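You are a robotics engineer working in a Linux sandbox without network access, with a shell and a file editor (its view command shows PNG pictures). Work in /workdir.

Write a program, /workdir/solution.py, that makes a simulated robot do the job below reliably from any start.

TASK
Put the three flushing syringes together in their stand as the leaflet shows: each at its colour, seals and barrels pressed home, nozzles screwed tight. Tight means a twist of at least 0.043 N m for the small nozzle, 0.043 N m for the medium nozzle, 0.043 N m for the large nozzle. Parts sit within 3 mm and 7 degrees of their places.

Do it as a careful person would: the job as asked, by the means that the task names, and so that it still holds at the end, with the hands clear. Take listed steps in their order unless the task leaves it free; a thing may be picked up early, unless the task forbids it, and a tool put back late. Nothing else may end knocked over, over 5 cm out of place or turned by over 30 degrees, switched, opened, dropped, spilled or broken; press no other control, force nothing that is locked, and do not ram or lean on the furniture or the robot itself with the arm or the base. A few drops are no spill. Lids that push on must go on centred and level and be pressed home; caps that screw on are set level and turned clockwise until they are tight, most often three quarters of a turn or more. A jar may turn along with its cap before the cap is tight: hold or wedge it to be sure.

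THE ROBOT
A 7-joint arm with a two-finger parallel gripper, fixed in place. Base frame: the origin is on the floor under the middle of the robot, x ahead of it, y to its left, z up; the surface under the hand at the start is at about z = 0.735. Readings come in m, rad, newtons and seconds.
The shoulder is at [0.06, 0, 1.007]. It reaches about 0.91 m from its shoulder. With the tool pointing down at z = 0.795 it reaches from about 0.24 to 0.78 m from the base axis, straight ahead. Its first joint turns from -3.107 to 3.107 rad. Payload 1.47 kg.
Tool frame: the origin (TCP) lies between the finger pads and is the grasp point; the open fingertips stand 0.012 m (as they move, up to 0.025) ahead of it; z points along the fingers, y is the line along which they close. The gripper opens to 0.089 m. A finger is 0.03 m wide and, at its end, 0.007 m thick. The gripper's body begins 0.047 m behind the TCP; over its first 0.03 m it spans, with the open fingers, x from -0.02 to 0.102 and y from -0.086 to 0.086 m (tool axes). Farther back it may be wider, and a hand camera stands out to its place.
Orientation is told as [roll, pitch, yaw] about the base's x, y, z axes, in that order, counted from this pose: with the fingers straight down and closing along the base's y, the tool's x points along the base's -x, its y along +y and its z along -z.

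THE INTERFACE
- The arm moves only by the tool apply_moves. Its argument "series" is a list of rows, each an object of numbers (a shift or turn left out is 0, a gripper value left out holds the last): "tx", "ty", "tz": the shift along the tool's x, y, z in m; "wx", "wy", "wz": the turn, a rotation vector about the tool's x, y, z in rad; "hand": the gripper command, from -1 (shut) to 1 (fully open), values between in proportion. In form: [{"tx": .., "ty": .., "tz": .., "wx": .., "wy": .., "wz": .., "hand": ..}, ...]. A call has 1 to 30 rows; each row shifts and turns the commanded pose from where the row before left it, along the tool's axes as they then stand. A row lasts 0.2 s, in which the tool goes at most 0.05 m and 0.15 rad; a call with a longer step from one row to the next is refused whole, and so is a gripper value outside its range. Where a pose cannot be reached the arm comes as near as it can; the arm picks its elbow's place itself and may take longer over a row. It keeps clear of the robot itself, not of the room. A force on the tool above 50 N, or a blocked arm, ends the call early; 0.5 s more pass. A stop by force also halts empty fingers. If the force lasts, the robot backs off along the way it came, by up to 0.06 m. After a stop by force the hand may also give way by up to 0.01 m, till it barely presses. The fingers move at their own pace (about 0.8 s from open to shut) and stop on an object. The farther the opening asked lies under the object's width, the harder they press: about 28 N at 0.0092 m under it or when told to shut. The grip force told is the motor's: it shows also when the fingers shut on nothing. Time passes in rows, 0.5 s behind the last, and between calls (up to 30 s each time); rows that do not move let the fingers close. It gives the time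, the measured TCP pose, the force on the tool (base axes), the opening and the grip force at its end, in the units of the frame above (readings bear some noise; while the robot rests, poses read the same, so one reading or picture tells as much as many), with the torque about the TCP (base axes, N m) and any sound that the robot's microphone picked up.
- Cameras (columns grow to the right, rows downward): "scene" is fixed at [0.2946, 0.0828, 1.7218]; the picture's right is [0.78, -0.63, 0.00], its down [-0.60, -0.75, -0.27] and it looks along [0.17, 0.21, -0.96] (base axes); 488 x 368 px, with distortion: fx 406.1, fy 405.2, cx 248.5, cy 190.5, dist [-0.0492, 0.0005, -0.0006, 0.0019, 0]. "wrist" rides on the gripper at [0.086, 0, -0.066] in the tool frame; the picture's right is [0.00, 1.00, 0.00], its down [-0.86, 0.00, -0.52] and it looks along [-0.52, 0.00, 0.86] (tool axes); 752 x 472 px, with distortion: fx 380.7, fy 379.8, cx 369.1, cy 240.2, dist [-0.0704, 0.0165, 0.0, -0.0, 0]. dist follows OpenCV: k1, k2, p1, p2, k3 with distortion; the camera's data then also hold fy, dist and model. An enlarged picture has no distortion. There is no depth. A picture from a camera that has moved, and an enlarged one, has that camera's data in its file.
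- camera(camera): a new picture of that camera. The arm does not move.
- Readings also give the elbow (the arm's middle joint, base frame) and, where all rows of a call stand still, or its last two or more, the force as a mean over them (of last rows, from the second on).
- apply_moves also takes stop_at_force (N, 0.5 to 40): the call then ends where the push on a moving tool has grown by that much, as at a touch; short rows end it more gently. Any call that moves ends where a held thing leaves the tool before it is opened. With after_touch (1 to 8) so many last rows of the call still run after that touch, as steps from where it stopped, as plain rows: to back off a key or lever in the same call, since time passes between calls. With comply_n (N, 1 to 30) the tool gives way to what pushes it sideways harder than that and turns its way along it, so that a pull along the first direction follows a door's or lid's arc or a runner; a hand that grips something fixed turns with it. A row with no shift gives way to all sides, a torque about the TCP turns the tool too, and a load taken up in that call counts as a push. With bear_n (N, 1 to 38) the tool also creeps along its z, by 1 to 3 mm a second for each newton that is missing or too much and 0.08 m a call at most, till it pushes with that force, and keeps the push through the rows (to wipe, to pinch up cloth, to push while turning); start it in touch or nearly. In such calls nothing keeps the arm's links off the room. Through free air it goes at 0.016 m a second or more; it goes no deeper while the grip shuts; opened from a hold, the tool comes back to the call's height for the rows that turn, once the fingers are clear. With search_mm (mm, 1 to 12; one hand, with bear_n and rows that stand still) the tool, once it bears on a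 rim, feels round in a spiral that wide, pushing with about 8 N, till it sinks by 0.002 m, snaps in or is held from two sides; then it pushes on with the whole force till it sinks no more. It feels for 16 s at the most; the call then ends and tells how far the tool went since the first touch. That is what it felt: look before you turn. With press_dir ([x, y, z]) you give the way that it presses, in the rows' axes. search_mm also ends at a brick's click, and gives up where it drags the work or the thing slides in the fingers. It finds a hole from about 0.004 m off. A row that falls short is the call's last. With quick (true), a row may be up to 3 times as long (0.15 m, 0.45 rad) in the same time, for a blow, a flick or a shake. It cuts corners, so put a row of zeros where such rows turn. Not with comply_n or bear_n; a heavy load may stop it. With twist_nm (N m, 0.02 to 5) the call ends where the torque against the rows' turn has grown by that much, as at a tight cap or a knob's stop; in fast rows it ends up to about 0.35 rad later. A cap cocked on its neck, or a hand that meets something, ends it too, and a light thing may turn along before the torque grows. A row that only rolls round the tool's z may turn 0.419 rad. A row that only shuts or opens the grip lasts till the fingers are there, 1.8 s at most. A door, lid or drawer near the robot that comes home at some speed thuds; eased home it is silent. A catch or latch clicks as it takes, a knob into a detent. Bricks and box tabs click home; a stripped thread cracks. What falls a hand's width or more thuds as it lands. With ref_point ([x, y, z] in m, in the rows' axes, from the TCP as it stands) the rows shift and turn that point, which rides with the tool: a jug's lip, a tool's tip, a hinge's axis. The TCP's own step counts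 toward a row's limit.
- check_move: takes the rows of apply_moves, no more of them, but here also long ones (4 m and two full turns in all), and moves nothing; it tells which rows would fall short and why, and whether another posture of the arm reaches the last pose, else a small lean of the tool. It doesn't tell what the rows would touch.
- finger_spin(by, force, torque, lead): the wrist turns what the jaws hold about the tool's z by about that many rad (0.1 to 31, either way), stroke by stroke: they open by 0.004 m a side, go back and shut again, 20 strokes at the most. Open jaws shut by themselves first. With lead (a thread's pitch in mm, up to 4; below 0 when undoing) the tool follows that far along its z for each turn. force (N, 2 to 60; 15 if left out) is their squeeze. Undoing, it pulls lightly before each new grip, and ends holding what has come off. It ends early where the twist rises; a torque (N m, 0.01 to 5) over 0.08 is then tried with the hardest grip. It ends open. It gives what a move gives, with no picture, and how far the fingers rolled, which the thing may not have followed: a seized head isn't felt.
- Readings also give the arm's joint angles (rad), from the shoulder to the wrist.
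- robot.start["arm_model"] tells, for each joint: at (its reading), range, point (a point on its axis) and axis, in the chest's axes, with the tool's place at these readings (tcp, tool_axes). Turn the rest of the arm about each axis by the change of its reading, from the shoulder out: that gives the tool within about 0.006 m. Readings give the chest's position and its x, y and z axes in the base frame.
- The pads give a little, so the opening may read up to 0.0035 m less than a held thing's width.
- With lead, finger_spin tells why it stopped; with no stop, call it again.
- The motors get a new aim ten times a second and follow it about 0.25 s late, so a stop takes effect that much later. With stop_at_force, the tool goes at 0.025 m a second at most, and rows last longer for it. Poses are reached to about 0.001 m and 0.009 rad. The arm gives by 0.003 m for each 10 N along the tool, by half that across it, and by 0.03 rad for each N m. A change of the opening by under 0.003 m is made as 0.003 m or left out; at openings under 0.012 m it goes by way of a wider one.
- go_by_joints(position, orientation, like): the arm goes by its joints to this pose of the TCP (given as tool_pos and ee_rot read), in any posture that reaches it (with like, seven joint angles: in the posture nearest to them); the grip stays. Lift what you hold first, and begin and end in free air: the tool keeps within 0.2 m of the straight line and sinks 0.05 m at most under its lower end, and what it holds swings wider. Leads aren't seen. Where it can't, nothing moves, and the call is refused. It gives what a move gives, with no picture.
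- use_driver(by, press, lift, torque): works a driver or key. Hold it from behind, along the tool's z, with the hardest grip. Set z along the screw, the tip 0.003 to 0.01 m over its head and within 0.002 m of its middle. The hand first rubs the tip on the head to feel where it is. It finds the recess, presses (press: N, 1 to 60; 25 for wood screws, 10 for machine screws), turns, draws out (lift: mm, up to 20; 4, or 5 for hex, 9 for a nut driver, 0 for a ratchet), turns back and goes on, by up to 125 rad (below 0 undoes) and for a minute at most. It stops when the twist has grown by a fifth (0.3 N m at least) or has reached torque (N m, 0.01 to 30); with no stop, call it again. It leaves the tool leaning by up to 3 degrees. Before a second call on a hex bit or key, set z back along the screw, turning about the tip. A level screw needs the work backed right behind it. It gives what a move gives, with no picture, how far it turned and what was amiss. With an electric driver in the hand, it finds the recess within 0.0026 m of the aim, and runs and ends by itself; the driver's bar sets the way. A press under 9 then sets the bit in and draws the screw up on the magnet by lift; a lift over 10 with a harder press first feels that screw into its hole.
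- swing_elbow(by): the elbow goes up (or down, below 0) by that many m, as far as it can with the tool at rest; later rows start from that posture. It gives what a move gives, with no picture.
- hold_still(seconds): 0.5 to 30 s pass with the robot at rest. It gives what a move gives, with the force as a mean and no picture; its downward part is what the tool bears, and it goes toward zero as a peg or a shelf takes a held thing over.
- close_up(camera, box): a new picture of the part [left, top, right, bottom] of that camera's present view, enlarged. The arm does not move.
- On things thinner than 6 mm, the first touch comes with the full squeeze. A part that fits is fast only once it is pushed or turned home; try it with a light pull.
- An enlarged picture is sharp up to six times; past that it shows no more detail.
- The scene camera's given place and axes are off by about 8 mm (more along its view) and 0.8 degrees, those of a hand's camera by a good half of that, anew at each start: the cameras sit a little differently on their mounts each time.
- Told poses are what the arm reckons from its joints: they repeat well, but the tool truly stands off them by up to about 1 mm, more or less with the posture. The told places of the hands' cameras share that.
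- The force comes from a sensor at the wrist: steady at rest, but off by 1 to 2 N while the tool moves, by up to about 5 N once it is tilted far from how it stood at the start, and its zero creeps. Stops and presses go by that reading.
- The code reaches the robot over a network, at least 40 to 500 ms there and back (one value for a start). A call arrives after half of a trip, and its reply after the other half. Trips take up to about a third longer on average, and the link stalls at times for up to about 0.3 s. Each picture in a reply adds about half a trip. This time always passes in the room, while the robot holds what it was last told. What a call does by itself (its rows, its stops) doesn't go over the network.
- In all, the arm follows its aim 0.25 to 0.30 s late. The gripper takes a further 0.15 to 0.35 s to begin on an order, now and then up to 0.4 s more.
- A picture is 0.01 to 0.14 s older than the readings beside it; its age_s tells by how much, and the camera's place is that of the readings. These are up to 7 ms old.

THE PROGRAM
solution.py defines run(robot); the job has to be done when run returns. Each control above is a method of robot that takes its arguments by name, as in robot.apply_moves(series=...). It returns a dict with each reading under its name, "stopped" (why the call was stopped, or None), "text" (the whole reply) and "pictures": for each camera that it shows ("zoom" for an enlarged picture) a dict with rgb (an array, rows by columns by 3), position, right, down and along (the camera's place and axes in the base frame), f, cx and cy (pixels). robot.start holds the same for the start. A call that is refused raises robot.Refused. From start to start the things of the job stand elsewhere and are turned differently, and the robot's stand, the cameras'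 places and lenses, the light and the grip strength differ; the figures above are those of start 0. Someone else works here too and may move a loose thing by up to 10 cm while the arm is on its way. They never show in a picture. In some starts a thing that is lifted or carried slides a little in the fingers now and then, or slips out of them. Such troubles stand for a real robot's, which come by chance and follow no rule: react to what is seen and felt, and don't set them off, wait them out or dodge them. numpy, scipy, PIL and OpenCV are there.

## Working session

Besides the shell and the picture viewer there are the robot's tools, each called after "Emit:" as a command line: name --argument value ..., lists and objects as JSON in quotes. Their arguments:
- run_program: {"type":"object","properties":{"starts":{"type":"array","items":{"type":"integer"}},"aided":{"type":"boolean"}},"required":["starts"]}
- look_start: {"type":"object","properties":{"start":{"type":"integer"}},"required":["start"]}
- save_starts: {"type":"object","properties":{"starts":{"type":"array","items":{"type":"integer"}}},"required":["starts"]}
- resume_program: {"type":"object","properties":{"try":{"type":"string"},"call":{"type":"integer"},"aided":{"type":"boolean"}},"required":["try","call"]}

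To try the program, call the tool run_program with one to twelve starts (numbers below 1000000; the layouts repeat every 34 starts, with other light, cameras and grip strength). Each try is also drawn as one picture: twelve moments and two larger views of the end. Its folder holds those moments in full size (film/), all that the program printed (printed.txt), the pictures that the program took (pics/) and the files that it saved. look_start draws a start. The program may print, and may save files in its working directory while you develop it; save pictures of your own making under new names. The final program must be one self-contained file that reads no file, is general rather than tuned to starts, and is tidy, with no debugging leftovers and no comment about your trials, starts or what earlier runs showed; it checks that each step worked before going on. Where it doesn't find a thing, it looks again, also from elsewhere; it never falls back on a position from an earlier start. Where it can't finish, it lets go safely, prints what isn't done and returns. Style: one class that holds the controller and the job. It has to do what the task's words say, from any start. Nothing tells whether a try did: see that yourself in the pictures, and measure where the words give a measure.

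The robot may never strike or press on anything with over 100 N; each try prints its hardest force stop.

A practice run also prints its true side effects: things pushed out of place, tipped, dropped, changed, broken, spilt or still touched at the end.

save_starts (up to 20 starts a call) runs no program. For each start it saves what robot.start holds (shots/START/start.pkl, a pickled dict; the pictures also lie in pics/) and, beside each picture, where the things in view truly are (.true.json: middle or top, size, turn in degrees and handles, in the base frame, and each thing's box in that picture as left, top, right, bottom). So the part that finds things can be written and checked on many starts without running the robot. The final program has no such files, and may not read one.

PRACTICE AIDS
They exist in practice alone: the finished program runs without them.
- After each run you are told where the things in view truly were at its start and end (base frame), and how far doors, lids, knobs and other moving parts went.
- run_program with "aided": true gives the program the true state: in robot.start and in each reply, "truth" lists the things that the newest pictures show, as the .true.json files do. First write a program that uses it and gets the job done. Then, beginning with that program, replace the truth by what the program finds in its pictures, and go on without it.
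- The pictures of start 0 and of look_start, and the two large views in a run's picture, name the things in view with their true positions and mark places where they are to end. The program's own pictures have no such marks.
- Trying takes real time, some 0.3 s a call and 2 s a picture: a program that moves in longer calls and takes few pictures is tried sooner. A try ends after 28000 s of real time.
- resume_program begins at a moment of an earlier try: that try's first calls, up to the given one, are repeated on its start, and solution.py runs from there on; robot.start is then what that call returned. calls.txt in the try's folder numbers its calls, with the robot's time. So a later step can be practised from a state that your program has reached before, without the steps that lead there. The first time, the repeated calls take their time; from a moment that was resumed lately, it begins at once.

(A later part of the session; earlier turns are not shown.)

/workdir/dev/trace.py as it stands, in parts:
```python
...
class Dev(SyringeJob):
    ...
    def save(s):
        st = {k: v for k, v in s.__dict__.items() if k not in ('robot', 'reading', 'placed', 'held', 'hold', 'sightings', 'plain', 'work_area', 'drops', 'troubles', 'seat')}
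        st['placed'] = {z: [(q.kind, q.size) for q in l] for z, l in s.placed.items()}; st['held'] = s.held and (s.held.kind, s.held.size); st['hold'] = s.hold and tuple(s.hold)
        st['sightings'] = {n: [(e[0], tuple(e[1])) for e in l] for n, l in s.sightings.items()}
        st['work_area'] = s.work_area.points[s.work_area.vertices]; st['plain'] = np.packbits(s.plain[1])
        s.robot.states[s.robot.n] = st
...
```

Emit:
run_program --starts '[54,55,56,57,58,59,60,61,62,63,64,65]'

```text
start 54: the program ran to its end; ended at 702 s after 658 calls; force stops 0; side effects: none; picture: runs/036_start54/film.png
truly, at the start (base frame, m): syringe stand middle [0.361, 0.336, 0.745], turned 5.0 degrees; small plunger middle [0.146, 0.545, 0.789], turned -29.0 degrees; medium plunger middle [0.11, 0.479, 0.795], turned -29.0 degrees; large plunger middle [0.183, 0.61, 0.801], turned -29.0 degrees; small seal middle [0.253, 0.571, 0.745], turned -29.0 degrees; small barrel middle [0.564, 0.074, 0.788], turned -41.0 degrees; small nozzle middle [0.555, 0.182, 0.758], turned -41.0 degrees; medium seal middle [0.216, 0.506, 0.745], turned -29.0 degrees; medium barrel middle [0.663, 0.187, 0.793], turned -41.0 degrees; medium nozzle middle [0.505, 0.125, 0.758], turned -41.0 degrees; large seal middle [0.18, 0.44, 0.745], turned -29.0 degrees; large barrel middle [0.613, 0.13, 0.8], turned -41.0 degrees; large nozzle middle [0.604, 0.238, 0.758], turned -41.0 degrees; barrel tray middle [0.585, 0.155, 0.739], turned -41.0 degrees
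truly, at the end (base frame, m): syringe stand middle [0.361, 0.336, 0.745], turned 5.0 degrees; small plunger middle [0.275, 0.336, 0.793], turned -57.0 degrees; medium plunger middle [0.359, 0.343, 0.799], turned -73.0 degrees; large plunger middle [0.444, 0.351, 0.805], turned -69.0 degrees; small seal middle [0.275, 0.336, 0.844], turned -53.0 degrees; small barrel middle [0.274, 0.336, 0.815], turned 1.0 degrees; small nozzle middle [0.275, 0.336, 0.873], turned -5.0 degrees; medium seal middle [0.359, 0.343, 0.855], turned -62.0 degrees; medium barrel middle [0.359, 0.343, 0.82], turned -19.0 degrees; medium nozzle middle [0.359, 0.343, 0.885], turned -12.0 degrees; large seal middle [0.444, 0.351, 0.868], turned -69.0 degrees; large barrel middle [0.444, 0.351, 0.827], turned -17.0 degrees; large nozzle middle [0.444, 0.351, 0.898], turned -27.0 degrees; plunger tray middle [0.181, 0.525, 0.739], turned -29.0 degrees; barrel tray middle [0.585, 0.155, 0.739], turned -41.0 degrees
All three syringes are put together.

start 55: the program ran to its end; ended at 881 s after 699 calls; force stops 0; side effects: none; picture: runs/036_start55/film.png
truly, at the start (base frame, m): syringe stand middle [0.392, 0.373, 0.745], turned 41.0 degrees; small plunger middle [0.208, 0.609, 0.789], turned -56.0 degrees; medium plunger middle [0.146, 0.567, 0.795], turned -56.0 degrees; large plunger middle [0.27, 0.651, 0.801], turned -56.0 degrees; small seal middle [0.315, 0.585, 0.745], turned -56.0 degrees; small barrel middle [0.577, 0.055, 0.788], turned -54.0 degrees; small nozzle middle [0.592, 0.162, 0.758], turned -54.0 degrees; medium seal middle [0.253, 0.543, 0.745], turned -56.0 degrees; medium barrel middle [0.698, 0.144, 0.793], turned -54.0 degrees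; medium nozzle middle [0.531, 0.118, 0.758], turned -54.0 degrees; large seal middle [0.191, 0.501, 0.745], turned -56.0 degrees; large barrel middle [0.638, 0.1, 0.8], turned -54.0 degrees; large nozzle middle [0.652, 0.207, 0.758], turned -54.0 degrees; barrel tray middle [0.615, 0.13, 0.739], turned -54.0 degrees
truly, at the end (base frame, m): syringe stand middle [0.392, 0.373, 0.745], turned 41.0 degrees; small plunger middle [0.322, 0.323, 0.793], turned -94.0 degrees; medium plunger middle [0.386, 0.379, 0.799], turned -88.0 degrees; large plunger middle [0.451, 0.434, 0.805], turned -82.0 degrees; small seal middle [0.322, 0.323, 0.844], turned -84.0 degrees; small barrel middle [0.322, 0.323, 0.815], turned -21.0 degrees; small nozzle middle [0.322, 0.323, 0.873], turned -32.0 degrees; medium seal middle [0.386, 0.379, 0.855], turned -79.0 degrees; medium barrel middle [0.386, 0.379, 0.82], turned -18.0 degrees; medium nozzle middle [0.386, 0.379, 0.885], turned -19.0 degrees; large seal middle [0.451, 0.434, 0.868], turned -85.0 degrees; large barrel middle [0.451, 0.434, 0.827], turned -16.0 degrees; large nozzle middle [0.451, 0.434, 0.898], turned -26.0 degrees; plunger tray middle [0.231, 0.576, 0.739], turned -56.0 degrees
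All three syringes are put together.

start 56: the program ran to its end; ended at 742 s after 662 calls; force stops 0; side effects: none; picture: runs/036_start56/film.png
truly, at the start (base frame, m): syringe stand middle [0.367, 0.324, 0.745], turned -173.0 degrees; small plunger middle [0.216, 0.592, 0.789], turned -42.0 degrees; medium plunger middle [0.166, 0.536, 0.795], turned -42.0 degrees; large plunger middle [0.266, 0.648, 0.801], turned -42.0 degrees; small seal middle [0.326, 0.594, 0.745], turned -42.0 degrees; small barrel middle [0.527, 0.098, 0.788], turned -53.0 degrees; small nozzle middle [0.541, 0.206, 0.758], turned -53.0 degrees; medium seal middle [0.275, 0.538, 0.745], turned -42.0 degrees; medium barrel middle [0.648, 0.188, 0.793], turned -53.0 degrees; medium nozzle middle [0.481, 0.161, 0.758], turned -53.0 degrees; large seal middle [0.225, 0.483, 0.745], turned -42.0 degrees; large barrel middle [0.588, 0.143, 0.8], turned -53.0 degrees; large nozzle middle [0.601, 0.25, 0.758], turned -53.0 degrees; barrel tray middle [0.565, 0.174, 0.739], turned -53.0 degrees; suture pack middle [0.76, -0.187, 0.755], turned -41.0 degrees; swab pack middle [0.817, -0.116, 0.752], turned -41.0 degrees
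truly, at the end (base frame, m): syringe stand middle [0.367, 0.324, 0.745], turned -173.0 degrees; small plunger middle [0.451, 0.327, 0.793], turned -81.0 degrees; medium plunger middle [0.367, 0.316, 0.799], turned -81.0 degrees; large plunger middle [0.283, 0.305, 0.805], turned -58.0 degrees; small seal middle [0.451, 0.327, 0.844], turned -73.0 degrees; small barrel middle [0.451, 0.326, 0.815], turned -30.0 degrees; small nozzle middle [0.452, 0.327, 0.874], turned -40.0 degrees; medium seal middle [0.367, 0.316, 0.855], turned -69.0 degrees; medium barrel middle [0.367, 0.316, 0.82], turned -32.0 degrees; medium nozzle middle [0.367, 0.316, 0.885], turned -35.0 degrees; large seal middle [0.283, 0.305, 0.868], turned -60.0 degrees; large barrel middle [0.283, 0.305, 0.827], turned -14.0 degrees; large nozzle middle [0.283, 0.305, 0.898], turned -28.0 degrees; barrel tray middle [0.565, 0.174, 0.739], turned -53.0 degrees; plunger tray middle [0.246, 0.565, 0.739], turned -42.0 degrees
All three syringes are put together.

start 57: the program ran to its end; ended at 767 s after 665 calls; force stops 0; side effects: none; picture: runs/036_start57/film.png
truly, at the start (base frame, m): syringe stand middle [0.479, 0.234, 0.745], turned -57.0 degrees; small plunger middle [0.257, 0.428, 0.789], turned -36.0 degrees; medium plunger middle [0.213, 0.367, 0.795], turned -36.0 degrees; large plunger middle [0.302, 0.488, 0.801], turned -36.0 degrees; small seal middle [0.366, 0.441, 0.745], turned -36.0 degrees; small barrel middle [0.673, 0.027, 0.788], turned -46.0 degrees; small nozzle middle [0.672, 0.135, 0.758], turned -46.0 degrees; medium seal middle [0.322, 0.38, 0.745], turned -36.0 degrees; medium barrel middle [0.78, 0.132, 0.793], turned -46.0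 degrees; medium nozzle middle [0.618, 0.083, 0.758], turned -46.0 degrees; large seal middle [0.278, 0.32, 0.745], turned -36.0 degrees; large barrel middle [0.726, 0.08, 0.8], turned -46.0 degrees; large nozzle middle [0.725, 0.188, 0.758], turned -46.0 degrees; plunger tray middle [0.29, 0.404, 0.739], turned -36.0 degrees; leaflet middle [0.66, 0.522, 0.868], turned -37.0 degrees
truly, at the end (base frame, m): syringe stand middle [0.479, 0.235, 0.745], turned -57.0 degrees; small plunger middle [0.438, 0.311, 0.793], turned -70.0 degrees; medium plunger middle [0.485, 0.239, 0.799], turned -77.0 degrees; large plunger middle [0.531, 0.168, 0.805], turned -82.0 degrees; small seal middle [0.438, 0.311, 0.844], turned -59.0 degrees; small barrel middle [0.438, 0.31, 0.815], turned -18.0 degrees; small nozzle middle [0.439, 0.311, 0.874], turned -88.0 degrees; medium seal middle [0.485, 0.239, 0.855], turned -65.0 degrees; medium barrel middle [0.485, 0.239, 0.82], turned -30.0 degrees; medium nozzle middle [0.485, 0.239, 0.885], turned -87.0 degrees; large seal middle [0.531, 0.168, 0.868], turned -75.0 degrees; large barrel middle [0.531, 0.168, 0.827], turned -35.0 degrees; large nozzle middle [0.531, 0.168, 0.898], turned -41.0 degrees; plunger tray middle [0.29, 0.404, 0.739], turned -36.0 degrees; barrel tray middle [0.7, 0.107, 0.739], turned -46.0 degrees
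All three syringes are put together.

start 58: the program ran to its end; ended at 771 s after 670 calls; force stops 0; side effects: none; picture: runs/036_start58/film.png
truly, at the start (base frame, m): syringe stand middle [0.523, 0.285, 0.745], turned 165.0 degrees; small plunger middle [0.224, 0.476, 0.789], turned -50.0 degrees; medium plunger middle [0.167, 0.427, 0.795], turned -50.0 degrees; large plunger middle [0.281, 0.524, 0.801], turned -50.0 degrees; small seal middle [0.333, 0.463, 0.745], turned -50.0 degrees; small barrel middle [0.669, -0.008, 0.788], turned -41.0 degrees; small nozzle middle [0.659, 0.1, 0.758], turned -41.0 degrees; medium seal middle [0.276, 0.415, 0.745], turned -50.0 degrees; medium barrel middle [0.767, 0.106, 0.793], turned -41.0 degrees; medium nozzle middle [0.61, 0.043, 0.758], turned -41.0 degrees; large barrel middle [0.718, 0.049, 0.8], turned -41.0 degrees; large nozzle middle [0.708, 0.157, 0.758], turned -41.0 degrees; plunger tray middle [0.25, 0.445, 0.739], turned -50.0 degrees; leaflet middle [0.715, 0.5, 0.868], turned -53.0 degrees; barrel tray middle [0.689, 0.074, 0.739], turned -41.0 degrees
truly, at the end (base frame, m): syringe stand middle [0.523, 0.285, 0.745], turned 165.0 degrees; small plunger middle [0.603, 0.255, 0.793], turned -103.0 degrees; medium plunger middle [0.521, 0.277, 0.799], turned -104.0 degrees; large plunger middle [0.438, 0.299, 0.805], turned -76.0 degrees; small barrel middle [0.603, 0.255, 0.815], turned -22.0 degrees; small nozzle middle [0.603, 0.255, 0.874], turned -29.0 degrees; medium seal middle [0.521, 0.277, 0.855], turned -91.0 degrees; medium barrel middle [0.521, 0.277, 0.82], turned -29.0 degrees; medium nozzle middle [0.521, 0.277, 0.885], turned -26.0 degrees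; large seal middle [0.438, 0.299, 0.868], turned -76.0 degrees; large barrel middle [0.438, 0.299, 0.827], turned -5.0 degrees; large nozzle middle [0.438, 0.299, 0.898], turned 9.0 degrees; plunger tray middle [0.25, 0.445, 0.739], turned -50.0 degrees
All three syringes are put together.

start 59: the program ran to its end; ended at 701 s after 634 calls; force stops 0; side effects: none; picture: runs/036_start59/film.png
truly, at the start (base frame, m): syringe stand middle [0.428, 0.295, 0.745], turned -26.0 degrees; small plunger middle [0.231, 0.566, 0.789], turned -70.0 degrees; medium plunger middle [0.16, 0.541, 0.795], turned -70.0 degrees; large plunger middle [0.301, 0.592, 0.801], turned -70.0 degrees; small seal middle [0.328, 0.517, 0.745], turned -70.0 degrees; small barrel middle [0.576, 0.004, 0.788], turned -51.0 degrees; small nozzle middle [0.585, 0.111, 0.758], turned -51.0 degrees; medium seal middle [0.258, 0.491, 0.745], turned -70.0 degrees; medium barrel middle [0.692, 0.099, 0.793], turned -51.0 degrees; medium nozzle middle [0.527, 0.064, 0.758], turned -51.0 degrees; large seal middle [0.188, 0.465, 0.745], turned -70.0 degrees; large barrel middle [0.634, 0.051, 0.8], turned -51.0 degrees; large nozzle middle [0.643, 0.159, 0.758], turned -51.0 degrees; barrel tray middle [0.61, 0.081, 0.739], turned -51.0 degrees
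truly, at the end (base frame, m): syringe stand middle [0.428, 0.295, 0.745], turned -26.0 degrees; small plunger middle [0.354, 0.339, 0.793], turned -99.0 degrees; medium plunger middle [0.43, 0.302, 0.799], turned -121.0 degrees; large plunger middle [0.507, 0.265, 0.805], turned -106.0 degrees; small seal middle [0.354, 0.339, 0.844], turned -88.0 degrees; small barrel middle [0.354, 0.339, 0.815], turned -7.0 degrees; small nozzle middle [0.354, 0.339, 0.873], turned -16.0 degrees; medium seal middle [0.43, 0.302, 0.855], turned -110.0 degrees; medium barrel middle [0.43, 0.302, 0.82], turned -31.0 degrees; medium nozzle middle [0.43, 0.302, 0.885], turned -26.0 degrees; large seal middle [0.507, 0.265, 0.868], turned -113.0 degrees; large barrel middle [0.507, 0.265, 0.827], turned -24.0 degrees; large nozzle middle [0.507, 0.265, 0.898], turned -29.0 degrees; barrel tray middle [0.61, 0.081, 0.739], turned -51.0 degrees; plunger tray middle [0.244, 0.529, 0.739], turned -70.0 degrees
All three syringes are put together.

start 60: the program ran to its end; ended at 855 s after 696 calls; force stops 0; side effects: none; picture: runs/036_start60/film.png
truly, at the start (base frame, m): syringe stand middle [0.498, 0.345, 0.745], turned -39.0 degrees; small plunger middle [0.273, 0.606, 0.789], turned -56.0 degrees; medium plunger middle [0.211, 0.563, 0.795], turned -56.0 degrees; large plunger middle [0.335, 0.648, 0.801], turned -56.0 degrees; small seal middle [0.38, 0.582, 0.745], turned -56.0 degrees; small barrel middle [0.68, 0.083, 0.788], turned -45.0 degrees; small nozzle middle [0.678, 0.191, 0.758], turned -45.0 degrees; medium seal middle [0.318, 0.54, 0.745], turned -56.0 degrees; medium barrel middle [0.786, 0.189, 0.793], turned -45.0 degrees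; medium nozzle middle [0.625, 0.138, 0.758], turned -45.0 degrees; large seal middle [0.257, 0.497, 0.745], turned -56.0 degrees; large barrel middle [0.733, 0.136, 0.8], turned -45.0 degrees; large nozzle middle [0.731, 0.244, 0.758], turned -45.0 degrees; barrel tray middle [0.706, 0.163, 0.739], turned -45.0 degrees
truly, at the end (base frame, m): syringe stand middle [0.498, 0.345, 0.745], turned -39.0 degrees; small plunger middle [0.437, 0.405, 0.793], turned -90.0 degrees; medium plunger middle [0.502, 0.351, 0.799], turned -98.0 degrees; large plunger middle [0.568, 0.298, 0.805], turned -95.0 degrees; small seal middle [0.437, 0.405, 0.844], turned -83.0 degrees; small barrel middle [0.437, 0.406, 0.815], turned -24.0 degrees; small nozzle middle [0.437, 0.405, 0.873], turned -5.0 degrees; medium seal middle [0.502, 0.351, 0.855], turned -87.0 degrees; medium barrel middle [0.502, 0.351, 0.82], turned -27.0 degrees; medium nozzle middle [0.502, 0.351, 0.885], turned -27.0 degrees; large seal middle [0.568, 0.298, 0.868], turned -93.0 degrees; large barrel middle [0.568, 0.298, 0.827], turned -26.0 degrees; large nozzle middle [0.568, 0.298, 0.898], turned -31.0 degrees
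All three syringes are put together.

start 61: the program ran to its end; ended at 718 s after 665 calls; force stops 0; side effects: none; picture: runs/036_start61/film.png
truly, at the start (base frame, m): syringe stand middle [0.437, 0.294, 0.745], turned 108.0 degrees; small plunger middle [0.168, 0.506, 0.789], turned -32.0 degrees; medium plunger middle [0.129, 0.442, 0.795], turned -32.0 degrees; large plunger middle [0.208, 0.57, 0.801], turned -32.0 degrees; small seal middle [0.276, 0.527, 0.745], turned -32.0 degrees; small barrel middle [0.611, 0.033, 0.788], turned -49.0 degrees; small nozzle middle [0.616, 0.141, 0.758], turned -49.0 degrees; medium seal middle [0.236, 0.464, 0.745], turned -32.0 degrees; medium barrel middle [0.724, 0.131, 0.793], turned -49.0 degrees; medium nozzle middle [0.56, 0.091, 0.758], turned -49.0 degrees; large seal middle [0.197, 0.4, 0.745], turned -32.0 degrees; large barrel middle [0.668, 0.082, 0.8], turned -49.0 degrees; large nozzle middle [0.673, 0.19, 0.758], turned -49.0 degrees; plunger tray middle [0.202, 0.485, 0.739], turned -32.0 degrees
truly, at the end (base frame, m): syringe stand middle [0.437, 0.294, 0.745], turned 108.0 degrees; small plunger middle [0.454, 0.211, 0.793], turned -85.0 degrees; medium plunger middle [0.429, 0.292, 0.799], turned -76.0 degrees; large plunger middle [0.403, 0.373, 0.805], turned -65.0 degrees; small seal middle [0.454, 0.211, 0.844], turned -76.0 degrees; small barrel middle [0.454, 0.211, 0.815], turned -28.0 degrees; small nozzle middle [0.454, 0.211, 0.873], turned -36.0 degrees; medium seal middle [0.429, 0.292, 0.855], turned -65.0 degrees; medium barrel middle [0.429, 0.292, 0.82], turned -24.0 degrees; medium nozzle middle [0.429, 0.292, 0.885], turned -7.0 degrees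; large seal middle [0.403, 0.373, 0.868], turned -61.0 degrees; large barrel middle [0.403, 0.373, 0.827], turned -15.0 degrees; large nozzle middle [0.403, 0.373, 0.898], turned -24.0 degrees; plunger tray middle [0.202, 0.485, 0.739], turned -32.0 degrees; barrel tray middle [0.643, 0.111, 0.739], turned -49.0 degrees
All three syringes are put together.

start 62: the program ran to its end; ended at 903 s after 716 calls; force stops 0; side effects: none; picture: runs/036_start62/film.png
truly, at the start (base frame, m): syringe stand middle [0.506, 0.421, 0.745], turned -91.0 degrees; small plunger middle [0.244, 0.579, 0.789], turned -29.0 degrees; medium plunger middle [0.208, 0.514, 0.795], turned -29.0 degrees; large plunger middle [0.28, 0.645, 0.801], turned -29.0 degrees; small seal middle [0.35, 0.606, 0.745], turned -29.0 degrees; small barrel middle [0.673, 0.107, 0.788], turned -53.0 degrees; small nozzle middle [0.686, 0.214, 0.758], turned -53.0 degrees; medium seal middle [0.314, 0.541, 0.745], turned -29.0 degrees; medium barrel middle [0.793, 0.197, 0.793], turned -53.0 degrees; medium nozzle middle [0.626, 0.169, 0.758], turned -53.0 degrees; large seal middle [0.278, 0.475, 0.745], turned -29.0 degrees; large barrel middle [0.733, 0.152, 0.8], turned -53.0 degrees; large nozzle middle [0.746, 0.26, 0.758], turned -53.0 degrees
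truly, at the end (base frame, m): syringe stand middle [0.506, 0.421, 0.745], turned -91.0 degrees; small plunger middle [0.514, 0.506, 0.793], turned -55.0 degrees; medium plunger middle [0.513, 0.421, 0.799], turned -64.0 degrees; large plunger middle [0.512, 0.335, 0.805], turned -62.0 degrees; small seal middle [0.514, 0.506, 0.844], turned -47.0 degrees; small barrel middle [0.514, 0.506, 0.815], turned -16.0 degrees; small nozzle middle [0.514, 0.506, 0.874], turned -21.0 degrees; medium seal middle [0.513, 0.421, 0.855], turned -57.0 degrees; medium barrel middle [0.513, 0.421, 0.82], turned -26.0 degrees; medium nozzle middle [0.513, 0.421, 0.885], turned -35.0 degrees; large seal middle [0.512, 0.335, 0.868], turned -56.0 degrees; large barrel middle [0.512, 0.335, 0.827], turned -29.0 degrees; large nozzle middle [0.512, 0.335, 0.898], turned -34.0 degrees; plunger tray middle [0.279, 0.56, 0.739], turned -29.0 degrees
All three syringes are put together.

start 63: the program ran to its end; ended at 711 s after 697 calls; force stops 0; side effects: none; picture: runs/036_start63/film.png
truly, at the start (base frame, m): syringe stand middle [0.44, 0.417, 0.745], turned -124.0 degrees; small plunger middle [0.276, 0.603, 0.789], turned -34.0 degrees; medium plunger middle [0.234, 0.54, 0.795], turned -34.0 degrees; large plunger middle [0.317, 0.665, 0.801], turned -34.0 degrees; small seal middle [0.384, 0.621, 0.745], turned -34.0 degrees; small barrel middle [0.591, 0.153, 0.788], turned -61.0 degrees; small nozzle middle [0.619, 0.257, 0.758], turned -61.0 degrees; medium seal middle [0.342, 0.558, 0.745], turned -34.0 degrees; medium barrel middle [0.723, 0.226, 0.793], turned -61.0 degrees; medium nozzle middle [0.554, 0.221, 0.758], turned -61.0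 degrees; large seal middle [0.301, 0.496, 0.745], turned -34.0 degrees; large barrel middle [0.657, 0.189, 0.8], turned -61.0 degrees; large nozzle middle [0.685, 0.294, 0.758], turned -61.0 degrees; plunger tray middle [0.309, 0.58, 0.739], turned -34.0 degrees; barrel tray middle [0.639, 0.222, 0.739], turned -61.0 degrees
truly, at the end (base frame, m): syringe stand middle [0.44, 0.417, 0.745], turned -124.0 degrees; small plunger middle [0.493, 0.483, 0.793], turned -66.0 degrees; medium plunger middle [0.446, 0.412, 0.799], turned -68.0 degrees; large plunger middle [0.399, 0.341, 0.805], turned -61.0 degrees; small seal middle [0.493, 0.483, 0.844], turned -57.0 degrees; small barrel middle [0.493, 0.482, 0.815], turned -39.0 degrees; small nozzle middle [0.493, 0.483, 0.874], turned -43.0 degrees; medium seal middle [0.446, 0.412, 0.855], turned -60.0 degrees; medium barrel middle [0.446, 0.412, 0.82], turned -42.0 degrees; medium nozzle middle [0.446, 0.412, 0.885], turned -47.0 degrees; large seal middle [0.399, 0.341, 0.868], turned -55.0 degrees; large barrel middle [0.399, 0.341, 0.827], turned -36.0 degrees; large nozzle middle [0.399, 0.341, 0.898], turned -41.0 degrees; plunger tray middle [0.309, 0.58, 0.739], turned -34.0 degrees
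All three syringes are put together.

start 64: the program ran to its end; ended at 791 s after 669 calls; force stops 0; side effects: none; picture: runs/036_start64/film.png
truly, at the start (base frame, m): syringe stand middle [0.53, 0.314, 0.745], turned 71.0 degrees; small plunger middle [0.317, 0.5, 0.789], turned -59.0 degrees; medium plunger middle [0.253, 0.461, 0.795], turned -59.0 degrees; large plunger middle [0.381, 0.538, 0.801], turned -59.0 degrees; small seal middle [0.422, 0.47, 0.745], turned -59.0 degrees; small barrel middle [0.73, 0.004, 0.788], turned -28.0 degrees; small nozzle middle [0.696, 0.107, 0.758], turned -28.0 degrees; medium seal middle [0.358, 0.431, 0.745], turned -59.0 degrees; medium barrel middle [0.801, 0.136, 0.793], turned -28.0 degrees; medium nozzle middle [0.661, 0.041, 0.758], turned -28.0 degrees; large seal middle [0.294, 0.393, 0.745], turned -59.0 degrees; large barrel middle [0.765, 0.07, 0.8], turned -28.0 degrees; large nozzle middle [0.732, 0.173, 0.758], turned -28.0 degrees; plunger tray middle [0.337, 0.466, 0.739], turned -59.0 degrees; leaflet middle [0.809, 0.442, 0.868], turned -40.0 degrees; barrel tray middle [0.732, 0.088, 0.739], turned -28.0 degrees
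truly, at the end (base frame, m): syringe stand middle [0.53, 0.314, 0.745], turned 71.0 degrees; small plunger middle [0.495, 0.236, 0.793], turned -99.0 degrees; medium plunger middle [0.522, 0.317, 0.799], turned -96.0 degrees; large plunger middle [0.549, 0.397, 0.805], turned -81.0 degrees; small seal middle [0.495, 0.236, 0.844], turned -88.0 degrees; small barrel middle [0.495, 0.236, 0.815], turned -5.0 degrees; small nozzle middle [0.495, 0.236, 0.873], turned -13.0 degrees; medium seal middle [0.522, 0.317, 0.855], turned -83.0 degrees; medium barrel middle [0.522, 0.317, 0.82], turned -8.0 degrees; medium nozzle middle [0.522, 0.317, 0.885], turned -1.0 degrees; large seal middle [0.549, 0.397, 0.868], turned -80.0 degrees; large barrel middle [0.549, 0.397, 0.827], turned 2.0 degrees; large nozzle middle [0.549, 0.397, 0.898], turned -6.0 degrees; plunger tray middle [0.337, 0.466, 0.739], turned -59.0 degrees
All three syringes are put together.

start 65: the program ran to its end; ended at 676 s after 658 calls; force stops 0; side effects: none; picture: runs/036_start65/film.png
truly, at the start (base frame, m): syringe stand middle [0.35, 0.333, 0.745], turned 80.0 degrees; small plunger middle [0.162, 0.565, 0.789], turned -49.0 degrees; medium plunger middle [0.105, 0.516, 0.795], turned -49.0 degrees; large plunger middle [0.219, 0.614, 0.801], turned -49.0 degrees; small seal middle [0.271, 0.553, 0.745], turned -49.0 degrees; small barrel middle [0.52, -0.031, 0.788], turned -48.0 degrees; small nozzle middle [0.524, 0.077, 0.758], turned -48.0 degrees; medium seal middle [0.214, 0.504, 0.745], turned -49.0 degrees; medium barrel middle [0.632, 0.069, 0.793], turned -48.0 degrees; medium nozzle middle [0.468, 0.027, 0.758], turned -48.0 degrees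; large seal middle [0.157, 0.455, 0.745], turned -49.0 degrees; large barrel middle [0.576, 0.019, 0.8], turned -48.0 degrees; large nozzle middle [0.58, 0.127, 0.758], turned -48.0 degrees; barrel tray middle [0.551, 0.047, 0.739], turned -48.0 degrees
truly, at the end (base frame, m): syringe stand middle [0.35, 0.333, 0.745], turned 80.0 degrees; small plunger middle [0.327, 0.25, 0.793], turned -93.0 degrees; medium plunger middle [0.341, 0.333, 0.799], turned -82.0 degrees; large plunger middle [0.355, 0.417, 0.805], turned -70.0 degrees; small seal middle [0.327, 0.25, 0.844], turned -82.0 degrees; small barrel middle [0.327, 0.25, 0.815], turned -1.0 degrees; small nozzle middle [0.327, 0.25, 0.874], turned -17.0 degrees; medium seal middle [0.341, 0.333, 0.855], turned -70.0 degrees; medium barrel middle [0.341, 0.333, 0.82], turned -4.0 degrees; medium nozzle middle [0.341, 0.333, 0.885], turned 1.0 degrees; large seal middle [0.355, 0.417, 0.868], turned -72.0 degrees; large barrel middle [0.355, 0.417, 0.827], turned 6.0 degrees; large nozzle middle [0.355, 0.417, 0.898], turned -6.0 degrees; plunger tray middle [0.188, 0.535, 0.739], turned -49.0 degrees; leaflet middle [0.637, 0.499, 0.868], turned -44.0 degrees
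All three syringes are put together.
```

```bash
cd /workdir; grep -c Setback runs/036_start*/printed.txt | tr '\n' ' '; python3 - <<'E'
import glob
from PIL import Image
z=sorted(glob.glob('runs/036_start58/pics/*_zoom.png'))[-3:]
w=sorted(glob.glob('runs/036_start58/pics/*_wrist.png'))[-3]
im=Image.new('RGB',(1410,770))
for k,f in enumerate(z):
    i=Image.open(f).convert('RGB'); i.thumbnail((468,295)); im.paste(i,(470*k,0))
im.paste(Image.open(w).convert('RGB'),(0,297))
fs=sorted(glob.glob('runs/036_start58/film/*')); print(fs[-3:])
i=Image.open(fs[-1]).convert('RGB'); i.thumbnail((650,472)); im.paste(i,(756,297))
im.save('dev/last58.png')
E
```

```text
runs/036_start54/printed.txt:0 runs/036_start55/printed.txt:0 runs/036_start56/printed.txt:0 runs/036_start57/printed.txt:0 runs/036_start58/printed.txt:0 runs/036_start59/printed.txt:0 runs/036_start60/printed.txt:0 runs/036_start61/printed.txt:0 runs/036_start62/printed.txt:0 runs/036_start63/printed.txt:0 runs/036_start64/printed.txt:0 runs/036_start65/printed.txt:0 ['runs/036_start58/film/09_597s.png', 'runs/036_start58/film/10_663s.png', 'runs/036_start58/film/11_771s.png']
```

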